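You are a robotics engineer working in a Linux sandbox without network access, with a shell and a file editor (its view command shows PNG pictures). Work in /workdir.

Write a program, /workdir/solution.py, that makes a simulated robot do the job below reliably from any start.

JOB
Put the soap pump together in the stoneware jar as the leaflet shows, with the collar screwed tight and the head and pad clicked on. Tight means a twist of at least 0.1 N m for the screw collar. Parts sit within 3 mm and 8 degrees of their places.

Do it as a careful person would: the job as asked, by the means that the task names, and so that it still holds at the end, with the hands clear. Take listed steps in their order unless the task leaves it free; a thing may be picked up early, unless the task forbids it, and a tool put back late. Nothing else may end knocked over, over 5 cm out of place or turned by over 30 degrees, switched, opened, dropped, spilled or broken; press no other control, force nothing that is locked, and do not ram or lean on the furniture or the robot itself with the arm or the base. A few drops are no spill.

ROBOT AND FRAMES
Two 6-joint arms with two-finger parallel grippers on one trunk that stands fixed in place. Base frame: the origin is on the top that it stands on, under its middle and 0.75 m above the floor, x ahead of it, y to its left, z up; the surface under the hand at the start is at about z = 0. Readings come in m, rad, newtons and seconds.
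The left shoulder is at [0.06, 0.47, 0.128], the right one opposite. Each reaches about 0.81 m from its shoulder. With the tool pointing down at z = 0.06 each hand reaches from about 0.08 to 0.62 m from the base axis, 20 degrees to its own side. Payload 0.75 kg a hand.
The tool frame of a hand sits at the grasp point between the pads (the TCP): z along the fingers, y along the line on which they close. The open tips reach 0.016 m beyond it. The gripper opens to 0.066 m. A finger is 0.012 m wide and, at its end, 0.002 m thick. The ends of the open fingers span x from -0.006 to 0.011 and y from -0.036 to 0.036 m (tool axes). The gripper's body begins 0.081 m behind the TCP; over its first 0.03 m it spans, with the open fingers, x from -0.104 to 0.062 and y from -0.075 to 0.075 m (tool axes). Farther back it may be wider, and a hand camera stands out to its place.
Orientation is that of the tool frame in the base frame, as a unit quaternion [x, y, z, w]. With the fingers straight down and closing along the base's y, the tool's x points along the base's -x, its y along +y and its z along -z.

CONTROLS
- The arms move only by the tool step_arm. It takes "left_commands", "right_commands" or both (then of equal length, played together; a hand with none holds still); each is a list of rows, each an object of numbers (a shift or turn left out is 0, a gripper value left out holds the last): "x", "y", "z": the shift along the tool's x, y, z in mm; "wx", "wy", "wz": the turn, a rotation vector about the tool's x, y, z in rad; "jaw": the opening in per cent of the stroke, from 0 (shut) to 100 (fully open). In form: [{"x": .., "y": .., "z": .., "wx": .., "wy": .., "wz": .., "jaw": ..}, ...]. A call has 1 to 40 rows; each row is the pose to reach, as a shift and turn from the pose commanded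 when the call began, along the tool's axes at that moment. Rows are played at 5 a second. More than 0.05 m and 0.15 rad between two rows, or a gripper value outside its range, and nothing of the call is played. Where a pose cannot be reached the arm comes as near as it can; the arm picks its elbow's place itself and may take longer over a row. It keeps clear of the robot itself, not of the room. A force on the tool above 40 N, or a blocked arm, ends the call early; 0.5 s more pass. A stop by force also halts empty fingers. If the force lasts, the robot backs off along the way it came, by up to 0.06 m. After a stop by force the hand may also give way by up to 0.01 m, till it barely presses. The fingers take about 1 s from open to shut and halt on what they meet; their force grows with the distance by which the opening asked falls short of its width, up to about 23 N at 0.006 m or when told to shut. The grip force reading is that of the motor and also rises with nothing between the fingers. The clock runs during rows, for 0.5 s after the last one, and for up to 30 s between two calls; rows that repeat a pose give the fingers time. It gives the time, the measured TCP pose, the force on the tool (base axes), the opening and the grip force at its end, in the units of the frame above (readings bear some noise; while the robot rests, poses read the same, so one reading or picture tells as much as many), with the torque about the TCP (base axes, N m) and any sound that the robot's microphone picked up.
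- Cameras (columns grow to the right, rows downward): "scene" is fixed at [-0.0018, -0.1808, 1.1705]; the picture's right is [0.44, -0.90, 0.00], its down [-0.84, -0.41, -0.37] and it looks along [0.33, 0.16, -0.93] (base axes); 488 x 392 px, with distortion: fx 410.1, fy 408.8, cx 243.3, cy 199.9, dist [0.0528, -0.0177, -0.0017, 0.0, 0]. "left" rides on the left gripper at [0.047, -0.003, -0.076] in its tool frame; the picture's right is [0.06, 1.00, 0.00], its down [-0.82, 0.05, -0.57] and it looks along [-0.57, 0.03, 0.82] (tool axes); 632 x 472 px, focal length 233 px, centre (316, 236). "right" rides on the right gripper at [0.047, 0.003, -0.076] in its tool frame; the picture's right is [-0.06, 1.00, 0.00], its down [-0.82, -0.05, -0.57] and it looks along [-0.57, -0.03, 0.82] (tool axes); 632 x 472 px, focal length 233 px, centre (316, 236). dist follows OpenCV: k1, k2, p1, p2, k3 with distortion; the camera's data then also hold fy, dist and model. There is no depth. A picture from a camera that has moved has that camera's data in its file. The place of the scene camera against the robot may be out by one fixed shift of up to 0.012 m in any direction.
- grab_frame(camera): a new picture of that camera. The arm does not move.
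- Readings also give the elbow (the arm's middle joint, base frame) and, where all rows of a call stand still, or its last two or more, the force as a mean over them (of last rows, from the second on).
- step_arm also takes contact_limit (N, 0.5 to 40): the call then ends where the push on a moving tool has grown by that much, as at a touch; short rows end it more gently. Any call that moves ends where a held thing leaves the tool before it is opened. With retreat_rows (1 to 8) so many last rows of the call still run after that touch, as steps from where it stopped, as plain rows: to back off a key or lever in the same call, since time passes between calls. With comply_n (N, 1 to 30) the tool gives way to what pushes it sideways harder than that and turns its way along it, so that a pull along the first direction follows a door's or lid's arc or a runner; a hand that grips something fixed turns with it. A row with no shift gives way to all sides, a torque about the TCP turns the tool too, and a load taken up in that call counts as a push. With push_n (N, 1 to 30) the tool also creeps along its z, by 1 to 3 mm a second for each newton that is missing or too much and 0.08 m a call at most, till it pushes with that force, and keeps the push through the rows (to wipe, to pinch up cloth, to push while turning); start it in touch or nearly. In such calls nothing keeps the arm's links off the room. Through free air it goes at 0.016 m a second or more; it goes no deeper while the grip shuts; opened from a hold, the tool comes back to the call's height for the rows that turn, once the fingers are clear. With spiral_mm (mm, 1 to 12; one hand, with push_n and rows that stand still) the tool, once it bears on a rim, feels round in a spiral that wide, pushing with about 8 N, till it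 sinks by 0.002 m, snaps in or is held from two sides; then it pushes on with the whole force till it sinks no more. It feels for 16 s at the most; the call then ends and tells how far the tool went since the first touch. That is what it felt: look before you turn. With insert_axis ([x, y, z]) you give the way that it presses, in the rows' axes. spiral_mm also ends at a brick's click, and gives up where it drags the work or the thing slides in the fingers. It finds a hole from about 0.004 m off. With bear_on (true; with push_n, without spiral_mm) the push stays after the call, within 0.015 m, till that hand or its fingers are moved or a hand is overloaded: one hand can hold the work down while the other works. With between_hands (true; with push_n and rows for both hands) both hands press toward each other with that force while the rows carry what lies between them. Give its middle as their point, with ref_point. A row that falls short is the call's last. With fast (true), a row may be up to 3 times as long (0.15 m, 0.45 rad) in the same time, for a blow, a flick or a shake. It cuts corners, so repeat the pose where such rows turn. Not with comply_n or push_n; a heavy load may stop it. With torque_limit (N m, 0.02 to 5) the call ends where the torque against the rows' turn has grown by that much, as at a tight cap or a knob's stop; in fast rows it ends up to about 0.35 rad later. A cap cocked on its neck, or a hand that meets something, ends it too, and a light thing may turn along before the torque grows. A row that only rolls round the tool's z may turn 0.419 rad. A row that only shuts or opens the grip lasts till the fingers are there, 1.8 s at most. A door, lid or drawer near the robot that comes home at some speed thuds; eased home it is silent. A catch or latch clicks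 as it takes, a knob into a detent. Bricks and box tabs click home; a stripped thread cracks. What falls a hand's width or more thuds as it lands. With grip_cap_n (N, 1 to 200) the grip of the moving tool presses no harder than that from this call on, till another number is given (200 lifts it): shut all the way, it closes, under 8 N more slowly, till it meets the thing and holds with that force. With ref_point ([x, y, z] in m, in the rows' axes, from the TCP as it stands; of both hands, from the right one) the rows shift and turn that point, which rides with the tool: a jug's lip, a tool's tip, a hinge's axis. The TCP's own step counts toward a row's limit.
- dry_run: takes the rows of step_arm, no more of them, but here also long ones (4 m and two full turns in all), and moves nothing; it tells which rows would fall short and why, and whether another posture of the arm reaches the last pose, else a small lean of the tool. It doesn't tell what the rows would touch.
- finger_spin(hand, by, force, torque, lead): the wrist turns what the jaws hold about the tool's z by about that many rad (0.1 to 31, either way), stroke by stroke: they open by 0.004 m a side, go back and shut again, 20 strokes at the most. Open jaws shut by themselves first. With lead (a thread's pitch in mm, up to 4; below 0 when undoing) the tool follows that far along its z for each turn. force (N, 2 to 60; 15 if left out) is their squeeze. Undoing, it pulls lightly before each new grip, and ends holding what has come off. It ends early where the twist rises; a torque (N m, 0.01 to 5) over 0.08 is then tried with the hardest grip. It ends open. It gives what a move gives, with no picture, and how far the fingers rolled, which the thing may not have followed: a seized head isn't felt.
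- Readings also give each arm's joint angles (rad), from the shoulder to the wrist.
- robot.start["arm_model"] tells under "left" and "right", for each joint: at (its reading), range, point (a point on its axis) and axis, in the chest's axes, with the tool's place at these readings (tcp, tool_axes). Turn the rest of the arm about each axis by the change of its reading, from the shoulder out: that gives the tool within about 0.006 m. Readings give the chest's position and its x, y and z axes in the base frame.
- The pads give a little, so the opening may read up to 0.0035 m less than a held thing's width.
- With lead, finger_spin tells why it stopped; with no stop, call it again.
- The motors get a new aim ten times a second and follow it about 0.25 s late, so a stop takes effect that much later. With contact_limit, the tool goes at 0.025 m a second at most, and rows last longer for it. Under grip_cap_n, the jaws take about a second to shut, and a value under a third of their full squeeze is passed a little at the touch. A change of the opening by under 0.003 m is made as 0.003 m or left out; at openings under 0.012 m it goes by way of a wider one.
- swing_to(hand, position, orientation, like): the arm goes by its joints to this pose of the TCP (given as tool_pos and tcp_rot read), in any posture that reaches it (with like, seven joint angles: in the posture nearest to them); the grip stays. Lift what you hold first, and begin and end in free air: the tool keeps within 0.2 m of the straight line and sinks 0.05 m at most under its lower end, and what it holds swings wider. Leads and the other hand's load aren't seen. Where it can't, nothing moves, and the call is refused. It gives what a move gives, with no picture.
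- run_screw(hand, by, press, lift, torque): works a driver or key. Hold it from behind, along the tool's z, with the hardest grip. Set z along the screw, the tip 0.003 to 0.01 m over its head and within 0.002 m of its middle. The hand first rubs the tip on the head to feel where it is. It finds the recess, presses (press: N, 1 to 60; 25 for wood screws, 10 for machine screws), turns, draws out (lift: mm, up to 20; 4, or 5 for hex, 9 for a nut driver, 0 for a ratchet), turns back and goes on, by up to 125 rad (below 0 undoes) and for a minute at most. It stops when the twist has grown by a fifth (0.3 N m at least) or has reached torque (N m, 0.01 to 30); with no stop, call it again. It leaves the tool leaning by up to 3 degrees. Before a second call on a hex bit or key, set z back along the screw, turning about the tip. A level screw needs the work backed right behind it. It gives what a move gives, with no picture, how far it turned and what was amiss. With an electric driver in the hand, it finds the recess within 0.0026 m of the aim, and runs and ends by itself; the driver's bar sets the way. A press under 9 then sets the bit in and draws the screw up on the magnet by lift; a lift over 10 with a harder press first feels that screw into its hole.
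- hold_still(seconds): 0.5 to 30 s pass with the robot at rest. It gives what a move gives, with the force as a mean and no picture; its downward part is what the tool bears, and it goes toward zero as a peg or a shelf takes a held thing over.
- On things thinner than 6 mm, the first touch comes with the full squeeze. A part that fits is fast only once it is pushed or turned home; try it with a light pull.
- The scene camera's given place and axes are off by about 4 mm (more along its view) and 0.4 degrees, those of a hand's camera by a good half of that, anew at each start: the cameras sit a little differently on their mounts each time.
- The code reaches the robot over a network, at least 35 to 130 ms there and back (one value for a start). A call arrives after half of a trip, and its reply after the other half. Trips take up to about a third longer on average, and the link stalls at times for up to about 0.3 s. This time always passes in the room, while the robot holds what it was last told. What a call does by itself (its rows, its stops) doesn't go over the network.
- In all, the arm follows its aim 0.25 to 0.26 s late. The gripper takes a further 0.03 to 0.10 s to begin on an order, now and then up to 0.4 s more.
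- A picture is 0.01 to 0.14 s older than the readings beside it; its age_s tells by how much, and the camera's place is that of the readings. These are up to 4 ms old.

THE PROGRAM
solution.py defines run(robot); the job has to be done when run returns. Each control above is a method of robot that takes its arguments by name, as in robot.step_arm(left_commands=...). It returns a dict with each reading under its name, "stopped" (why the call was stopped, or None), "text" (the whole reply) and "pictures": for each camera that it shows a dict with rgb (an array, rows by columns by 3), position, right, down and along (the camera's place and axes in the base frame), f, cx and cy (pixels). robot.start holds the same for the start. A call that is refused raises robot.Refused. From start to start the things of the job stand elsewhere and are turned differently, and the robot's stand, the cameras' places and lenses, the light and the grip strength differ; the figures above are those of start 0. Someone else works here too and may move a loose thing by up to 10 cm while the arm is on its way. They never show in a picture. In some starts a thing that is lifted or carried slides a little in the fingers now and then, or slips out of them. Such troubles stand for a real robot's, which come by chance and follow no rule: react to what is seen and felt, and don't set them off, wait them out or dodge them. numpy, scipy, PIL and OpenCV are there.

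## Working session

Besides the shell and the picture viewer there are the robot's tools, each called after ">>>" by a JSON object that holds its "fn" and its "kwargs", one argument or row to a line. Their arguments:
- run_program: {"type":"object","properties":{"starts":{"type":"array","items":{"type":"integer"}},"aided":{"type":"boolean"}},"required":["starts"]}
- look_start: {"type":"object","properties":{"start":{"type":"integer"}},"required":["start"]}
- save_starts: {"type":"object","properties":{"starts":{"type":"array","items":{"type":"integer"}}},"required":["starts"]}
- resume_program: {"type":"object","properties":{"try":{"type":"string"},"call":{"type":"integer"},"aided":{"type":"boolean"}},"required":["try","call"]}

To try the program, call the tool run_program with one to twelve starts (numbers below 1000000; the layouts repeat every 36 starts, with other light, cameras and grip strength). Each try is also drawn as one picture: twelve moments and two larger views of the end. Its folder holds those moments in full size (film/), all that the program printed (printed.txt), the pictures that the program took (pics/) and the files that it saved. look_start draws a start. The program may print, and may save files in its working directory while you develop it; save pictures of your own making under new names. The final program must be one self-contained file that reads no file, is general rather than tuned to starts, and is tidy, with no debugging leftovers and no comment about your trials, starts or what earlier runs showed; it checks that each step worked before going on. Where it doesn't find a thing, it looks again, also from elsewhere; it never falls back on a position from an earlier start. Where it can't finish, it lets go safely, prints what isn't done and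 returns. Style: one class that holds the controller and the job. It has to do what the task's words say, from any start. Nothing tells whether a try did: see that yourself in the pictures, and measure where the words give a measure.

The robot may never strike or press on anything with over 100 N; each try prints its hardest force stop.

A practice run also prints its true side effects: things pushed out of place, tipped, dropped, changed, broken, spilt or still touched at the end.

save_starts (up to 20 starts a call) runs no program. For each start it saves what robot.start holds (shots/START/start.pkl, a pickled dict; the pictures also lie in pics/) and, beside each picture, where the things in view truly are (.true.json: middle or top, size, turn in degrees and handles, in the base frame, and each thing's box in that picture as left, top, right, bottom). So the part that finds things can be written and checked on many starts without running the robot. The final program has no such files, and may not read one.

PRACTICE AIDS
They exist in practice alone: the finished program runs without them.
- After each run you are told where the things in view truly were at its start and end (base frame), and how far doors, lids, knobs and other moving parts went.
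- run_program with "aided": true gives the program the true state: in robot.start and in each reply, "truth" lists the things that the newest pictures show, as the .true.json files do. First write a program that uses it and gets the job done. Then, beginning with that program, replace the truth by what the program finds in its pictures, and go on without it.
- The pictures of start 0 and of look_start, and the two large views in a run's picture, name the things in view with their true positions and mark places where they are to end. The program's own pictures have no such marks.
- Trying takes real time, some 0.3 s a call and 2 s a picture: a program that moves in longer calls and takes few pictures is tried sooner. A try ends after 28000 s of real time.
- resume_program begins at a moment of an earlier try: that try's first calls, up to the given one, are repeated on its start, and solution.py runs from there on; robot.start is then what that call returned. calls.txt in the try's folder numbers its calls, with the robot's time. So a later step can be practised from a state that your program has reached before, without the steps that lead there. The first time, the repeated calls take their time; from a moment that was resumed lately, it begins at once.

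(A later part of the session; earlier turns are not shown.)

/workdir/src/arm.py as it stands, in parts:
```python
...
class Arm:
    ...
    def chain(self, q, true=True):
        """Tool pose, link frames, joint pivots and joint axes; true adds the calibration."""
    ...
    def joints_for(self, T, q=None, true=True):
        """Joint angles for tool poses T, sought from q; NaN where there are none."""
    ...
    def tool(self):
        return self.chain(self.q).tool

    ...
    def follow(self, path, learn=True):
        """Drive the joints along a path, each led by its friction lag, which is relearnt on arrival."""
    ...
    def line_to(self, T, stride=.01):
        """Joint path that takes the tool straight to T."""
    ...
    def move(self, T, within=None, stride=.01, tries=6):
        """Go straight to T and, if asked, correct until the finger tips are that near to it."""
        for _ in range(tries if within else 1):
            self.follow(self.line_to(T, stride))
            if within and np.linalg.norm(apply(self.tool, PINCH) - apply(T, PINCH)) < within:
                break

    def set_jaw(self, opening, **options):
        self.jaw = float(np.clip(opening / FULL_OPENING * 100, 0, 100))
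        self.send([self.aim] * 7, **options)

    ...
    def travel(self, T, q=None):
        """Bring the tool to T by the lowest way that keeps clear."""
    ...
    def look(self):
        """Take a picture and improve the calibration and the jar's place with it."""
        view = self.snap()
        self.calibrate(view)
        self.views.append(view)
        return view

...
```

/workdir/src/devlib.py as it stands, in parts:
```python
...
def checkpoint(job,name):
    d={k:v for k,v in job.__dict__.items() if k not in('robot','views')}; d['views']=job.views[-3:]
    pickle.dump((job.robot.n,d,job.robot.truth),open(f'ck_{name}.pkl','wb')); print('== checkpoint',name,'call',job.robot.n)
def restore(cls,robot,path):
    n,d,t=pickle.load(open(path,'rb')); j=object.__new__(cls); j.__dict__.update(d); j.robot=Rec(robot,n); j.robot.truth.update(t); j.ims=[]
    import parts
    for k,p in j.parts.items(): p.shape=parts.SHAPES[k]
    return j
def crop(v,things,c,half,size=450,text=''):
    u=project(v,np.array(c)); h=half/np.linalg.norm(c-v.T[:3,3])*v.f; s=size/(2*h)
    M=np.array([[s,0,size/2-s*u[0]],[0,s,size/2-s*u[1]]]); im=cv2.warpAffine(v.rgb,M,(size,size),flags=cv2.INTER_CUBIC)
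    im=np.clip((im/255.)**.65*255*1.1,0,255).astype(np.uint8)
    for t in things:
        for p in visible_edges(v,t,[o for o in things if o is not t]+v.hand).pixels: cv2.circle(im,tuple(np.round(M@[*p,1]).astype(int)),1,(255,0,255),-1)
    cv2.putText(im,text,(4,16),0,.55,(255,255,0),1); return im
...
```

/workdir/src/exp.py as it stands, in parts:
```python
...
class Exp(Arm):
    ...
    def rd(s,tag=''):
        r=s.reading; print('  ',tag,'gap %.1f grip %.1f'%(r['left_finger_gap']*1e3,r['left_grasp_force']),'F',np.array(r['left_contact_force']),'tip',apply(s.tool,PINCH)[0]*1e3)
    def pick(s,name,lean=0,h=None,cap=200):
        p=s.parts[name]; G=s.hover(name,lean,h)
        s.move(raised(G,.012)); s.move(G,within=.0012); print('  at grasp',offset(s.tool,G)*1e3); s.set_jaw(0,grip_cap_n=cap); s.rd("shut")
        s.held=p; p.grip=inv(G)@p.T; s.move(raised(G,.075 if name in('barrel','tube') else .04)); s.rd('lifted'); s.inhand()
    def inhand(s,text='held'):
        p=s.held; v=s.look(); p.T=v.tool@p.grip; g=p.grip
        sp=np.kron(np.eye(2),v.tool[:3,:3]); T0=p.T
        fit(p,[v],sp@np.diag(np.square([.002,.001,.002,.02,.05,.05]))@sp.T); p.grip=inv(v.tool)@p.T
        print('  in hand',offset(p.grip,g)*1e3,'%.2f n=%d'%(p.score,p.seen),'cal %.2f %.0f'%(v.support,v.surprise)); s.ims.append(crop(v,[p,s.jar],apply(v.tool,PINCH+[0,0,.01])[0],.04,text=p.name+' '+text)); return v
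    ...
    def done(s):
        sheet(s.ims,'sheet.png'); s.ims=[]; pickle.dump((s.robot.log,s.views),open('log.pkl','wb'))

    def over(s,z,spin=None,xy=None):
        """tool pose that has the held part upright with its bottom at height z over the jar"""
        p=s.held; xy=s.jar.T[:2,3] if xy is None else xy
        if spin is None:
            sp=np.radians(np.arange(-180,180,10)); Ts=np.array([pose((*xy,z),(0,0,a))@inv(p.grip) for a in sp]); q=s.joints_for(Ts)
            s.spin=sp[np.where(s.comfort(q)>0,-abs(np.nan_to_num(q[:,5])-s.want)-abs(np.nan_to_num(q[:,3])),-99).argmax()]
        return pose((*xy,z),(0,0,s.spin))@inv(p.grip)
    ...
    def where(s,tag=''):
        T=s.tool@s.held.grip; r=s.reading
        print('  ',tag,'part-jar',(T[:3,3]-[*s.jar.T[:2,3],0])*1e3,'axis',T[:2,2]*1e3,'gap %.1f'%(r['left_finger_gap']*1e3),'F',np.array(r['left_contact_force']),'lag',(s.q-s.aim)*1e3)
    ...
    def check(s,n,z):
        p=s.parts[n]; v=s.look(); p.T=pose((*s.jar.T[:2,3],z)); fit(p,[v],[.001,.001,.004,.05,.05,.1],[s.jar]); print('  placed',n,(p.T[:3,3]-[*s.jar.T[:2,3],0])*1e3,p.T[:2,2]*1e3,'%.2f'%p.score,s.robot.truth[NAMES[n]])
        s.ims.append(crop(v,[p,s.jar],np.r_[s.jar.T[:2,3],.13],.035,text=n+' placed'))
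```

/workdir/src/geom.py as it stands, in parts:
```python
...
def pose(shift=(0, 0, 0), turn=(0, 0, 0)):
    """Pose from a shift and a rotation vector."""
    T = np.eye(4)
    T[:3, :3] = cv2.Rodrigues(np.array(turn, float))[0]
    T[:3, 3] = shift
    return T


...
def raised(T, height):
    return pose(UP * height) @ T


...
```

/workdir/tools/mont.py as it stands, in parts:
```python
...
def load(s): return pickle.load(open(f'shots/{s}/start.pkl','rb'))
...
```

```bash
cd /workdir; grep -v -E "^(right_|chest|time|left_elbow|left_mean|stops so)" runs/017_start0/printed.txt | cut -c1-260 | head -90; tail -30 runs/017_start0/calls.txt | cut -c1-150
```

```text
pressed [  0.9  -1.2 179.7] F [ 1.1 -0.7 17.9]
{'name': 'piston', 'centre': [0.381, 0.168, 0.148], 'size': [0.02, 0.02, 0.062], 'yaw': -60.0, 'tilt': 4, 'foot_top_z': [0.116, 0.179]} {'name': 'guide ring', 'centre': [0.381, 0.169, 0.138], 'size': [0.032, 0.032, 0.019], 'yaw': -97.0, 'tilt': 3, 'foot_top_z'
choose collar 290.0 0.4445299801658292 0.011949292929256769
collar refit [ -2.6  -0.7  -0.6 -11.3 -18.6 -12.2] 0.47 cal 0.32 1
  at grasp [-0.3 -0.1  0.6  4.1 -2.6  0.2]
   shut gap 45.5 grip 22.9 F [ 0.8 -2.3  4.5] tip [206.7 -35.2  20.4]
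   lifted gap 45.5 grip 22.8 F [ 0.  -0.9 -2.5] tip [206.9 -34.9  57.3]
  in hand [  2.7   1.8  -2.1 -94.3  68.1  32.8] 0.52 n=252 cal 0.55 5
== checkpoint collar_held call 242
  in hand [  0.    0.5  -0.9 -42.9 -32.6  13.4] 0.62 n=250 cal 0.68 1
  in hand [ 0.   0.1  0.3 -1.5  2.6 -0. ] 0.60 n=250 cal 0.61 1
   aligned part-jar [ -0.1   0.3 138.1] axis [ 0.8 -1.5] gap 45.5 F [-0.1 -0.2  2.7] lag [ 4.   2.4 -3.5  5.8  8.3  3.8]
   to 134 part-jar [ -0.3   0.7 132.4] axis [ 1.2 -2. ] gap 45.5 F [-1.8  1.2  0.7] lag [ 3.7  2.4  2.   1.   4.2 -3.4]
   to 131 part-jar [  0.3   0.4 131.7] axis [-1.5 -0.4] gap 45.5 F [ 0.2 -0.7  2.3] lag [ 3.8  1.2 -3.7  0.4  7.9 -1.4]
   to 128 part-jar [  0.4   0.2 127.9] axis [-0.5 -1.2] gap 45.5 F [-0.3 -1.   2.2] lag [ 3.9  3.1 -4.   0.4  7.3  5.4]
   to 125 part-jar [  0.3   0.7 125.5] axis [ 0.8 -2. ] gap 45.5 F [-1.5  0.3  1.3] lag [ 3.1  4.  -4.8  1.  10.3  6.3]
   to 122 part-jar [  0.4  -0.1 121.3] axis [-0.4  3.8] gap 45.5 F [ 1.5 -0.1  1.6] lag [-6.5  1.7  0.7  4.7  1.3  2.4]
   to 119 part-jar [  0.3   0.3 119.8] axis [-2.5 -0.6] gap 45.5 F [-1.4  0.8  6.7] lag [-4.7  0.7 -3.6  4.1  7.5 -2. ]
   to 116 part-jar [  0.3   0.1 119.7] axis [-6.9  0.9] gap 45.5 F [ 0.1  1.  12. ] lag [-3.6 -4.3 -6.2 -2.2 10.4 -0.1]
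  in hand [ 0.1  0.   0.6  4.   1.  -1.1] 0.51 n=247 cal 0.53 4
{'name': 'screw collar', 'centre': [0.38, 0.169, 0.132], 'size': [0.045, 0.045, 0.027], 'yaw': 9.0, 'tilt': 0, 'foot_top_z': [0.118, 0.146]} dict_keys(['neck seal', 'pump barrel', 'valve ball', 'piston', 'guide ring', 'lock sleeve', 'screw collar', 'spout head
== checkpoint collar_on call 257
   [258 finger_spin] None ['fingers rolled: 5.777', 'strokes: 5']
left_tool_pos: [0.3831, 0.1729, 0.1427]
left_tcp_rot: [0.995, -0.046, -0.038, 0.076]
left_contact_force: [-2.1, 1.1, 0.4]
left_ft_torque: [0.09, 0.03, 0.01]
left_finger_gap: 0.066
left_grasp_force: 0.0
left_joint angles: [0.668, 0.274, 0.0, 1.501, 0.171, 1.34, -2.602]
fingers rolled: 5.777
strokes: 5
   spun part-jar [  5.7  -3.3 112.8] axis [ 37.9 248.6] gap 66.0 F [-2.1  1.1  0.4] lag [   -7.4     9.3    -3.9   -11.1    11.1 -2620.1]
  in hand [ -2.6   0.1   4.   38.3 -85.2  21.5] 0.15 n=240 cal 0.50 5
{'name': 'screw collar', 'centre': [0.381, 0.168, 0.129], 'size': [0.045, 0.045, 0.027], 'yaw': 30.0, 'tilt': 0, 'foot_top_z': [0.115, 0.142]} [{'name': 'stoneware jar', 'centre': [0.381, 0.168, 0.066], 'size': [0.104, 0.104, 0.118], 'yaw': -89.0, 'tilt': 0, '
   [260 finger_spin] None ['fingers rolled: 3.176', 'strokes: 4']
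left_tool_pos: [0.3817, 0.1661, 0.135]
left_tcp_rot: [0.961, -0.264, -0.021, 0.078]
left_contact_force: [0.9, -0.1, 0.5]
left_ft_torque: [0.0, -0.04, 0.07]
left_finger_gap: 0.066
left_grasp_force: 0.2
left_joint angles: [0.686, 0.293, 0.0, 1.499, 0.164, 1.326, -3.03]
fingers rolled: 3.176
strokes: 4
   spun part-jar [  0.5  -9.9 101.3] axis [149.6 156.7] gap 66.0 F [ 0.9 -0.1  0.5] lag [   10.1    28.2    -6.6   -18.3    -3.3 -3047.6]
  in hand [  -4.7   -1.4    6.2  -28.8 -111.6  -13.6] 0.23 n=219 cal 0.43 1
{'name': 'screw collar', 'centre': [0.382, 0.167, 0.126], 'size': [0.045, 0.045, 0.027], 'yaw': -157.0, 'tilt': 0, 'foot_top_z': [0.113, 0.14]} [{'name': 'stoneware jar', 'centre': [0.382, 0.167, 0.066], 'size': [0.104, 0.104, 0.118], 'yaw': -91.0, 'tilt': 0, 
   [262 finger_spin] None ['fingers rolled: 0.017', 'strokes: 2']
left_tool_pos: [0.3805, 0.1643, 0.1296]
left_tcp_rot: [0.955, -0.291, -0.025, 0.057]
left_contact_force: [-2.3, 2.9, -0.5]
left_ft_torque: [-0.03, -0.02, -0.02]
left_finger_gap: 0.0653
left_grasp_force: 0.0
left_joint angles: [0.705, 0.318, 0.0, 1.478, 0.127, 1.349, -3.058]
fingers rolled: 0.017
strokes: 2
   spun part-jar [-3.9 -6.7 89.7] axis [255.8  66.1] gap 65.3 F [-2.3  2.9 -0.5] lag [   30.4    51.9   -27.3   -54.6    19.3 -3074.4]
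  in hand [ -3.3  -1.6   2.6  34.  -21.5  41.7] 0.26 n=211 cal 0.40 2
{'name': 'screw collar', 'centre': [0.381, 0.167, 0.126], 'size': [0.045, 0.045, 0.027], 'yaw': -170.0, 'tilt': 0, 'foot_top_z': [0.113, 0.14]} [{'name': 'stoneware jar', 'centre': [0.381, 0.167, 0.066], 'size': [0.104, 0.104, 0.118], 'yaw': -92.0, 'tilt': 0, 
234 386.9 s step_arm
235 387.0 s grab_frame
236 393.3 s step_arm
237 393.4 s grab_frame
238 394.9 s step_arm
239 396.1 s step_arm
240 398.6 s step_arm
241 400.6 s step_arm
242 400.7 s grab_frame
243 409.5 s step_arm
244 411.5 s step_arm
245 411.6 s grab_frame
246 413.7 s step_arm
247 415.0 s step_arm
248 415.1 s grab_frame
249 416.6 s step_arm
250 418.1 s step_arm
251 419.3 s step_arm
252 420.8 s step_arm
253 422.0 s step_arm
254 423.4 s step_arm
255 424.6 s step_arm
256 426.1 s step_arm
257 426.2 s grab_frame
258 492.1 s finger_spin
259 492.2 s grab_frame
260 555.8 s finger_spin
261 555.9 s grab_frame
262 616.5 s finger_spin
263 616.6 s grab_frame
```

View /workdir/runs/017_start0/sheet.png

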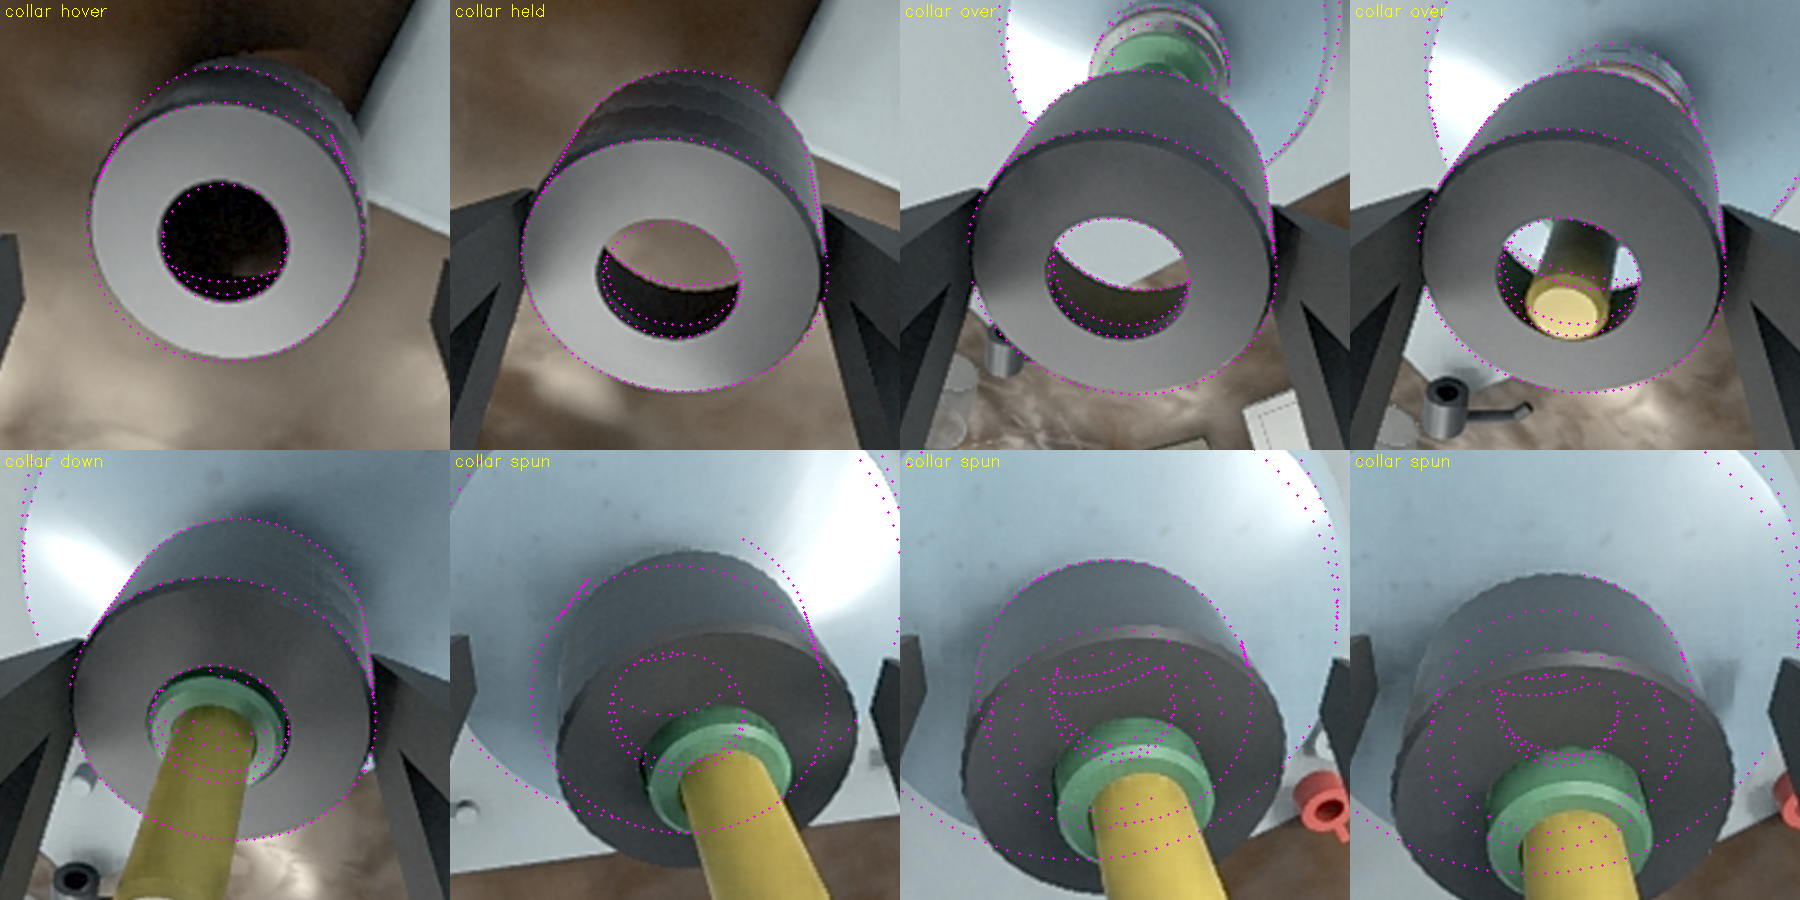

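```bash
cd /workdir
cat > solution.py <<'E'
import sys; sys.path.insert(0,'/workdir/src')
import exp
from exp import *
def run(robot):
    s=restore(Exp,robot,'/workdir/runs/017_start0/ck_collar_on.pkl')
    try:
        print(s.limits, s.q)
        xy=s.jar.T[:2,3]; T=s.robot.truth
        def rep(t):
            r=s.reading; print(t,'q6 %.3f lag %.1f'%(s.q[5],(s.q-s.aim)[5]*1e3),'tz %.2f'%r['left_ft_torque'][2],'F',np.array(r['left_contact_force']),'z %.1f'%(s.tool[2,3]*1e3),'gap %.1f'%(s.opening*1e3),'collar',T['screw collar']['yaw'],T['screw collar']['centre'][2],'jar',T.get('stoneware jar',{}).get('yaw'),T.get('stoneware jar',{}).get('centre'))
        def joints(z,roll):
            q=s.joints_for(pose((*xy,z))@pose(turn=(0,0,-.7))@TOOL_DOWN); q[5]=roll; return q
        z=.118+.018+.0125
        s.set_jaw(.06); s.held=None; s.parts['collar'].T=pose((*xy,.118)); s.follow([joints(z,2.)]); s.look()
        for stroke in range(3):
            q=joints(z,2.); s.follow([q]); s.move(s.chain(q).tool,within=.0007); rep('open'); s.set_jaw(0); rep('shut')
            a=2.
            while a>-2:
                d=.5 if stroke<2 else .05 if T['screw collar']['centre'][2]<.1265 else .25
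                a-=d; z-=d/2/np.pi*.0037
                s.follow([joints(z,a)],learn=False); rep('turn')
                if (s.q-s.aim)[5]>.05 or T.get('stoneware jar',{}).get('yaw',-90)<-100: break
            s.set_jaw(.06); s.look(); rep('let go')
        s.move(raised(s.tool,.06)); checkpoint(s,'collar')
    finally: s.done()
E
```

```text
(no output)
```

>>> {"fn": "resume_program", "kwargs": {
  "try": "017_start0",
  "call": 257,
  "aided": true
}}

```text
start 0: the program ran to its end; ended at 523 s after 54 calls; force stops 0; side effects: none; picture: runs/018_start0/film.png
truly, at the start (base frame, m): neck seal middle [0.265, 0.325, 0.013], turned -90.0 degrees; pump barrel middle [0.435, 0.33, 0.039], turned -90.0 degrees; dip tube middle [0.435, 0.27, 0.04], turned -90.0 degrees; valve ball middle [0.305, 0.206, 0.014], turned 45.0 degrees; pump spring middle [0.486, 0.224, 0.021], turned 169.0 degrees; piston middle [0.265, 0.005, 0.038], turned -90.0 degrees; guide ring middle [0.286, 0.131, 0.017], turned -117.0 degrees; lock sleeve middle [0.23, 0.135, 0.014], turned -88.0 degrees; screw collar middle [0.21, -0.033, 0.017], turned -24.0 degrees; spout head middle [0.504, -0.007, 0.013], turned 45.0 degrees; thumb pad middle [0.34, 0.325, 0.013], turned -90.0 degrees; bottle cap middle [0.3, -0.33, 0.081], turned -85.0 degrees; white spray button middle [0.399, 0.446, 0.109], slid to -0.0 (shut 0.0, open 0.005); spray hood middle [0.399, 0.446, 0.106], turned -25.0 degrees; bottle cap middle [0.39, -0.335, 0.081], turned -95.0 degrees; blue spray button middle [0.461, 0.436, 0.124], slid to -0.0 (shut 0.0, open 0.005)
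truly, at the end (base frame, m): valve ball middle [0.306, 0.203, 0.014], turned 41.0 degrees; piston middle [0.381, 0.168, 0.148], turned -74.0 degrees; guide ring middle [0.381, 0.169, 0.137], turned -117.0 degrees; lock sleeve middle [0.23, 0.134, 0.014], turned -88.0 degrees; screw collar middle [0.381, 0.169, 0.126], turned 168.0 degrees; spout head middle [0.504, -0.007, 0.013], turned 45.0 degrees; thumb pad middle [0.34, 0.325, 0.013], turned -90.0 degrees; stoneware jar middle [0.381, 0.169, 0.066], turned -102.0 degrees; bottle cap middle [0.3, -0.33, 0.081], turned -85.0 degrees; jar lid middle [0.29, -0.2, 0.029], turned 0.0 degrees; parts board middle [0.36, 0.17, 0.022], turned -90.0 degrees; medium travel bottle middle [0.3, -0.33, 0.043], turned -85.0 degrees; travel jar middle [0.29, -0.2, 0.016], turned 0.0 degrees; bottle cap middle [0.39, -0.335, 0.081], turned -95.0 degrees; medium travel bottle middle [0.39, -0.335, 0.043], turned -95.0 degrees; sponge middle [0.42, -0.2, 0.016]
truly, parts that move: white spray button slides from 0 (shut) to 5 (open) mm: -0 at the start, -0 to -0 on the way, -0 at the end; blue spray button slides from 0 (shut) to 5 (open) mm: -0 at the start, -0 to -0 on the way, -0 at the end
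66]
turn q6 -0.497 lag 8.4 tz 0.10 F [-0.4  2.8  2.9] z 145.1 gap 44.2 collar -2.0 0.128 jar -94.0 [0.381, 0.17, 0.066]
turn q6 -0.999 lag 6.7 tz 0.07 F [-1.4  2.8  1.5] z 144.9 gap 44.2 collar -31.0 0.128 jar -94.0 [0.381, 0.17, 0.066]
turn q6 -1.496 lag 9.3 tz 0.07 F [-3.5  4.8  1. ] z 144.7 gap 44.2 collar -60.0 0.128 jar -94.0 [0.381, 0.169, 0.066]
turn q6 -1.991 lag 14.2 tz 0.08 F [-0.6  1.   1.2] z 144.2 gap 44.2 collar -88.0 0.127 jar -94.0 [0.381, 0.169, 0.066]
let go q6 -1.996 lag 8.9 tz 0.09 F [ 1.1 -0.6  2. ] z 142.9 gap 60.1 collar -88.0 0.127 jar -94.0 [0.381, 0.169, 0.066]
open q6 1.999 lag -5.4 tz -0.03 F [-4.8  2.7 -0.8] z 143.9 gap 60.1 collar -88.0 0.127 jar -94.0 [0.381, 0.169, 0.066]
shut q6 1.998 lag -5.5 tz -0.06 F [-0.9  0.1  1.7] z 144.6 gap 44.2 collar -88.0 0.127 jar -94.0 [0.381, 0.169, 0.066]
turn q6 1.755 lag 9.8 tz 0.15 F [ 4.1 -4.2 -3.6] z 144.4 gap 44.2 collar -102.0 0.127 jar -94.0 [0.381, 0.17, 0.066]
turn q6 1.507 lag 12.1 tz 0.12 F [-0.6  1.1  2. ] z 144.2 gap 44.2 collar -116.0 0.127 jar -94.0 [0.381, 0.17, 0.066]
turn q6 1.253 lag 8.6 tz 0.09 F [0.7 1.5 3.5] z 144.1 gap 44.2 collar -131.0 0.127 jar -94.0 [0.381, 0.17, 0.066]
turn q6 1.001 lag 6.0 tz 0.10 F [-2.9  4.9  1.3] z 143.7 gap 44.2 collar -145.0 0.127 jar -94.0 [0.381, 0.17, 0.066]
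turn q6 0.756 lag 11.6 tz 0.10 F [ 1.1 -0.1  3.7] z 143.5 gap 44.2 collar -159.0 0.127 jar -94.0 [0.381, 0.17, 0.066]
turn q6 0.504 lag 9.4 tz 0.09 F [0.3 0.  1.9] z 143.4 gap 44.2 collar -174.0 0.126 jar -94.0 [0.381, 0.17, 0.066]
turn q6 0.450 lag 5.1 tz 0.12 F [1.5 1.3 3.6] z 143.3 gap 44.2 collar -177.0 0.126 jar -94.0 [0.381, 0.17, 0.066]
turn q6 0.410 lag 14.9 tz 0.14 F [2.4 0.4 6.4] z 143.3 gap 44.2 collar -179.0 0.126 jar -94.0 [0.381, 0.17, 0.066]
turn q6 0.362 lag 17.2 tz 0.20 F [-1.3  1.7  2.5] z 143.2 gap 44.2 collar 178.0 0.126 jar -94.0 [0.381, 0.17, 0.066]
turn q6 0.312 lag 17.7 tz 0.32 F [-1.   1.4  2.3] z 143.2 gap 44.2 collar 176.0 0.126 jar -96.0 [0.381, 0.169, 0.066]
turn q6 0.269 lag 24.4 tz 0.37 F [-0.4  1.3  2.8] z 143.2 gap 44.2 collar 173.0 0.126 jar -98.0 [0.381, 0.169, 0.066]
turn q6 0.217 lag 22.6 tz 0.45 F [-3.1  1.6  2.6] z 143.0 gap 44.2 collar 170.0 0.126 jar -100.0 [0.381, 0.169, 0.066]
turn q6 0.168 lag 23.2 tz 0.37 F [ 1.2 -3.   8.6] z 142.9 gap 44.2 collar 168.0 0.126 jar -102.0 [0.381, 0.169, 0.066]
let go q6 0.147 lag 2.6 tz 0.05 F [-1.7  0.2  0.9] z 142.2 gap 60.1 collar 168.0 0.126 jar -102.0 [0.381, 0.169, 0.066]
== checkpoint collar call 311
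```

```bash
cd /workdir; head -26 runs/018_start0/printed.txt | cut -c1-170; python3 - <<'E'
import pickle,sys
sys.path.insert(0,'src')
from devlib import *
log,views=pickle.load(open('runs/018_start0/log.pkl','rb'))
print(log[5][3].keys())
import json
s=pickle.load(open('shots/0/start.pkl','rb'))
print(s['arm_model']['left']['range'])
E
```

```text
[[-3.1  3.1]
 [-1.8  1.2]
 [ 0.   3.1]
 [-3.1  3.1]
 [-1.8  2.2]
 [-3.1  3.1]] [0.7 0.3 1.5 0.2 1.3 0. ]
open q6 2.000 lag -3.9 tz -0.03 F [-3.9  3.2 -1.7] z 148.8 gap 60.4 collar 9.0 0.132 jar -90.0 [0.38, 0.169, 0.066]
shut q6 2.000 lag -3.6 tz -0.05 F [-2.5  1.5 -0.3] z 149.1 gap 43.9 collar 9.0 0.132 jar -90.0 [0.381, 0.169, 0.066]
turn q6 1.503 lag 8.1 tz 0.07 F [ 1.9 -3.7 -5.6] z 148.7 gap 43.9 collar -19.0 0.132 jar -91.0 [0.381, 0.17, 0.066]
turn q6 1.000 lag 5.8 tz 0.09 F [-4.2  3.1  0.2] z 148.4 gap 43.9 collar -48.0 0.132 jar -91.0 [0.381, 0.17, 0.066]
turn q6 0.504 lag 9.4 tz 0.07 F [-3.4  3.5  0.1] z 148.0 gap 43.9 collar -76.0 0.131 jar -95.0 [0.383, 0.169, 0.066]
turn q6 0.003 lag 8.2 tz 0.10 F [ 3.5 -0.3  3.5] z 147.7 gap 43.9 collar -105.0 0.131 jar -94.0 [0.382, 0.169, 0.066]
turn q6 -0.493 lag 12.7 tz 0.10 F [ 4.1 -1.3  3.3] z 147.4 gap 43.9 collar -133.0 0.131 jar -94.0 [0.382, 0.169, 0.066]
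turn q6 -0.997 lag 8.0 tz 0.09 F [ 5.2 -3.1  6.3] z 147.1 gap 43.6 collar -162.0 0.131 jar -94.0 [0.382, 0.169, 0.066]
turn q6 -1.492 lag 13.5 tz 0.09 F [ 3.7 -0.5  2.6] z 146.8 gap 43.6 collar 170.0 0.13 jar -93.0 [0.382, 0.17, 0.066]
turn q6 -1.995 lag 10.4 tz 0.07 F [ 2.9 -1.5  3.6] z 146.3 gap 43.6 collar 141.0 0.13 jar -93.0 [0.382, 0.17, 0.066]
let go q6 -2.004 lag 0.9 tz 0.02 F [0.7 0.  0.7] z 145.3 gap 59.7 collar 141.0 0.13 jar -93.0 [0.382, 0.17, 0.066]
open q6 2.002 lag -2.6 tz -0.05 F [-3.7  4.1 -1.3] z 146.4 gap 59.7 collar 141.0 0.13 jar -93.0 [0.382, 0.17, 0.066]
shut q6 2.004 lag -0.5 tz -0.03 F [-2.7  2.5  0.8] z 147.2 gap 44.2 collar 141.0 0.13 jar -93.0 [0.381, 0.17, 0.066]
turn q6 1.507 lag 12.1 tz 0.08 F [ 3.7 -2.6 -0.4] z 146.9 gap 44.2 collar 112.0 0.13 jar -93.0 [0.381, 0.17, 0.066]
turn q6 1.001 lag 6.8 tz 0.08 F [-1.8  2.2 -0.5] z 146.0 gap 44.2 collar 83.0 0.129 jar -94.0 [0.381, 0.17, 0.066]
turn q6 0.499 lag 4.6 tz 0.11 F [-4.6  5.   0.6] z 145.8 gap 44.2 collar 55.0 0.129 jar -94.0 [0.381, 0.17, 0.066]
turn q6 -0.003 lag 2.8 tz 0.13 F [ 4.7 -2.1  0.8] z 145.5 gap 44.2 collar 26.0 0.129 jar -94.0 [0.381, 0.17, 0.066]
turn q6 -0.497 lag 8.4 tz 0.10 F [-0.4  2.8  2.9] z 145.1 gap 44.2 collar -2.0 0.128 jar -94.0 [0.381, 0.17, 0.066]
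turn q6 -0.999 lag 6.7 tz 0.07 F [-1.4  2.8  1.5] z 144.9 gap 44.2 collar -31.0 0.128 jar -94.0 [0.381, 0.17, 0.066]
turn q6 -1.496 lag 9.3 tz 0.07 F [-3.5  4.8  1. ] z 144.7 gap 44.2 collar -60.0 0.128 jar -94.0 [0.381, 0.169, 0.066]
dict_keys(['stopped', 'text', 'time', 'left_tool_pos', 'left_tcp_rot', 'left_contact_force', 'left_mean force', 'left_ft_torque', 'left_finger_gap', 'left_grasp_force', 'left_joint angles', 'left_elbow', 'right_tool_pos', 'right_tcp_rot', 'right_contact_force', 'right_mean force', 'right_ft_torque', 'right_finger_gap', 'right_grasp_force', 'right_joint angles', 'right_elbow', "left joints allow a turn about the tool's z of", 'chest position', 'chest axes', 'stops so far'])
[[-3.05433, 3.05433], [-1.81514, 1.22173], [0.0, 0.0], [0.03491, 3.10669], [-3.05433, 3.05433], [-1.8326, 2.19911], [-3.05433, 3.05433]]
```

```bash
cd /workdir
cat > solution.py <<'E'
import sys; sys.path.insert(0,'/workdir/src')
import exp
from exp import *
def run(robot):
    s=restore(Exp,robot,'/workdir/runs/018_start0/ck_collar.pkl')
    try:
        T=s.robot.truth; xy=s.jar.T[:2,3]
        s.move(raised(s.tool,.02)); s.check('collar',.113); s.check('guide',.128); s.check('piston',.116)
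        s.pick('sleeve'); s.spin=np.radians(T['stoneware jar']['yaw']-90)
        p=s.held; s.travel(s.over(.192,1)); s.inhand('over'); s.move(s.over(.182,1),within=.0005); s.where('aligned')
        for z in (.174,.165,.155,.150,.147,.144):
            s.follow(s.line_to(s.over(z,1),.003),learn=False); s.where('to %.0f'%(z*1e3))
        s.inhand('down'); p.T=s.tool@p.grip; s.set_jaw(s.opening+.012); s.held=None; s.move(raised(s.tool,.05)); s.inhand if 0 else 0
        v=s.look(); print(T['lock sleeve'],T['stoneware jar']); s.ims.append(crop(v,[p,s.jar],np.r_[xy,.15],.035,text='sleeve'))
        c=np.array(T['spout head']['centre']); vs=[]
        for d,yaw,tl in (((-.02,.03,.07),-.8,(-.2,-.2)),((-.04,0,.05),-2.,(-.2,-.2)),((0,.04,.05),.5,(-.2,-.2))):
            s.travel(pose(c+d,(*tl,0))@pose(turn=(0,0,yaw))@TOOL_DOWN); vs.append(s.look())
        best=[]
        for a in np.radians(np.arange(0,360,30)):
            for side in (1,-1):
                h=Record(name='head',shape=SHAPES['head'],T=pose(np.r_[c[:2],.012],(0,0,a))@pose(turn=(side*np.pi/2,0,0))@pose((-.019,0,-.0165)))
                best.append(fit(h,vs,[.005,.005,.001,.1,.1,.3],[s.board],reaches=(12,8,4,2)))
        h=max(best,key=lambda h:h.score); print('head',h.score,h.T[:3]*1e3); s.parts['head']=h
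        for v in vs: s.ims.append(crop(v,[h],c,.045,text='head'))
        checkpoint(s,'sleeve')
    finally: s.done()
E
```

```text
(no output)
```

>>> {"fn": "resume_program", "kwargs": {
  "try": "018_start0",
  "call": 311,
  "aided": true
}}

```text
start 0: the program ran to its end; ended at 591 s after 36 calls; force stops 0; side effects: none; picture: runs/019_start0/film.png
truly, at the start (base frame, m): neck seal middle [0.265, 0.325, 0.013], turned -90.0 degrees; pump barrel middle [0.435, 0.33, 0.039], turned -90.0 degrees; dip tube middle [0.435, 0.27, 0.04], turned -90.0 degrees; valve ball middle [0.305, 0.206, 0.014], turned 45.0 degrees; pump spring middle [0.486, 0.224, 0.021], turned 169.0 degrees; piston middle [0.265, 0.005, 0.038], turned -90.0 degrees; guide ring middle [0.286, 0.131, 0.017], turned -117.0 degrees; lock sleeve middle [0.23, 0.135, 0.014], turned -88.0 degrees; screw collar middle [0.21, -0.033, 0.017], turned -24.0 degrees; spout head middle [0.504, -0.007, 0.013], turned 45.0 degrees; thumb pad middle [0.34, 0.325, 0.013], turned -90.0 degrees; bottle cap middle [0.3, -0.33, 0.081], turned -85.0 degrees; white spray button middle [0.399, 0.446, 0.109], slid to -0.0 (shut 0.0, open 0.005); spray hood middle [0.399, 0.446, 0.106], turned -25.0 degrees; bottle cap middle [0.39, -0.335, 0.081], turned -95.0 degrees; blue spray button middle [0.461, 0.436, 0.124], slid to -0.0 (shut 0.0, open 0.005)
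truly, at the end (base frame, m): valve ball middle [0.306, 0.203, 0.014], turned 41.0 degrees; piston middle [0.38, 0.169, 0.147], turned -74.0 degrees; guide ring middle [0.381, 0.169, 0.137], turned -117.0 degrees; lock sleeve middle [0.375, 0.17, 0.154], turned -104.0 degrees; screw collar middle [0.381, 0.169, 0.126], turned 168.0 degrees; spout head middle [0.504, -0.007, 0.013], turned 45.0 degrees; thumb pad middle [0.34, 0.325, 0.013], turned -90.0 degrees; dosing cup middle [0.495, -0.08, 0.024], turned -70.0 degrees; bottle cap middle [0.3, -0.33, 0.081], turned -85.0 degrees; stoneware jar middle [0.381, 0.169, 0.066], turned -102.0 degrees; jar lid middle [0.29, -0.2, 0.029], turned 0.0 degrees; medium travel bottle middle [0.3, -0.33, 0.043], turned -85.0 degrees; travel jar middle [0.29, -0.2, 0.016], turned 0.0 degrees; parts board middle [0.36, 0.17, 0.022], turned -90.0 degrees; bottle cap middle [0.39, -0.335, 0.081], turned -95.0 degrees; medium travel bottle middle [0.39, -0.335, 0.043], turned -95.0 degrees
truly, parts that move: white spray button slides from 0 (shut) to 5 (open) mm: -0 at the start, -0 to -0 on the way, -0 at the end; blue spray button slides from 0 (shut) to 5 (open) mm: -0 at the start, -0 to -0 on the way, -0 at the end
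  placed collar [  0.3  -0.  113.4] [-5.8 -0.2] 0.69 {'name': 'screw collar', 'centre': [0.381, 0.169, 0.126], 'size': [0.045, 0.045, 0.027], 'yaw': 168.0, 'tilt': 0, 'foot_top_z': [0.113, 0.14]}
  placed guide [  1.    0.1 119.4] [ 63.3 -58. ] 0.33 {'name': 'guide ring', 'centre': [0.381, 0.169, 0.137], 'size': [0.032, 0.032, 0.019], 'yaw': -117.0, 'tilt': 0, 'foot_top_z': [0.128, 0.147]}
  placed piston [  2.    0.  122.3] [-52.5 -12.2] 0.59 {'name': 'piston', 'centre': [0.381, 0.168, 0.148], 'size': [0.02, 0.02, 0.062], 'yaw': -74.0, 'tilt': 3, 'foot_top_z': [0.116, 0.179]}
choose sleeve 0.0 0.6489397975617399 0.006130678880392675
sleeve refit [-0.5 -0.1  0.1 -2.5 10.5 13.4] 0.71 cal 0.61 1
  at grasp [ 0.6 -0.1  0.9 -3.3 -4.3 -1.9]
   shut gap 21.1 grip 23.7 F [-0.3  0.5  4.6] tip [234.6 135.   16. ]
   lifted gap 21.1 grip 23.4 F [ 0.1 -0.5 -2.8] tip [235.  134.6  56.9]
  in hand [ 0.6 -0.   0.6 -4.7 14.8  7.3] 0.58 n=132 cal 0.62 0
  in hand [ 0.1 -0.   0.1 -0.7  8.1  3.6] 0.60 n=131 cal 0.59 2
   aligned part-jar [ -0.2  -0.1 181.3] axis [ 2.  -0.7] gap 21.1 F [ 0.8 -0.2  1.7] lag [-5.5  0.8 -3.6  4.6  5.4 -3. ]
   to 174 part-jar [ -0.   -0.3 179.1] axis [-6.   7.5] gap 21.1 F [ 4.9 -4.5  5. ] lag [ -5.9  15.1 -10.5   5.8   9.5  -2.6]
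   to 165 part-jar [  1.2  -1.1 177.1] axis [-23.6  20.1] gap 21.1 F [-1.9  1.5 14.8] lag [ -4.9 -20.3 -14.8   2.4   5.4   3.6]
   to 155 part-jar [  0.6  -1.2 154.9] axis [-4.3  4.3] gap 21.1 F [ 2.5 -0.4  2.4] lag [-4.4 -0.4 -3.1  1.  -1.3  0.4]
   to 150 part-jar [  0.6  -1.1 148.9] axis [-3.7  5. ] gap 21.1 F [ 1.2 -1.2  2.3] lag [ 4.1 -0.4 -0.1  1.9 -4.4 -5.7]
   to 147 part-jar [  0.5  -1.  147.6] axis [-1.7  2.8] gap 21.1 F [ 2.4 -2.8  6.1] lag [ 4.   1.1 -7.6  5.2 -4.7 -5.7]
   to 144 part-jar [  0.9  -1.  147. ] axis [-3.   5.9] gap 21.1 F [ 2.  -2.8 10.5] lag [  2.7  -0.3 -11.8   6.6   8.5  -5.4]
  in hand [-0.1  0.1  0.1 -2.2 11.  42.7] 0.43 n=128 cal 0.55 4
{'name': 'lock sleeve', 'centre': [0.375, 0.17, 0.154], 'size': [0.022, 0.033, 0.014], 'yaw': -104.0, 'tilt': 0, 'foot_top_z': [0.147, 0.161]} {'name': 'stoneware jar', 'centre': [0.381, 0.169, 0.066], 'size': [0.104, 0.104, 0.118], 'yaw': -102.0, 'tilt': 0, 'foot_top_z': [0.007, 0.125]}
head 0.41278493500843727 [[ 609.4   48.2  791.4  479.4]
 [ 762.2  239.4 -601.5  -11.9]
 [-218.4  969.7  109.2   14.1]]
== checkpoint sleeve call 347
```

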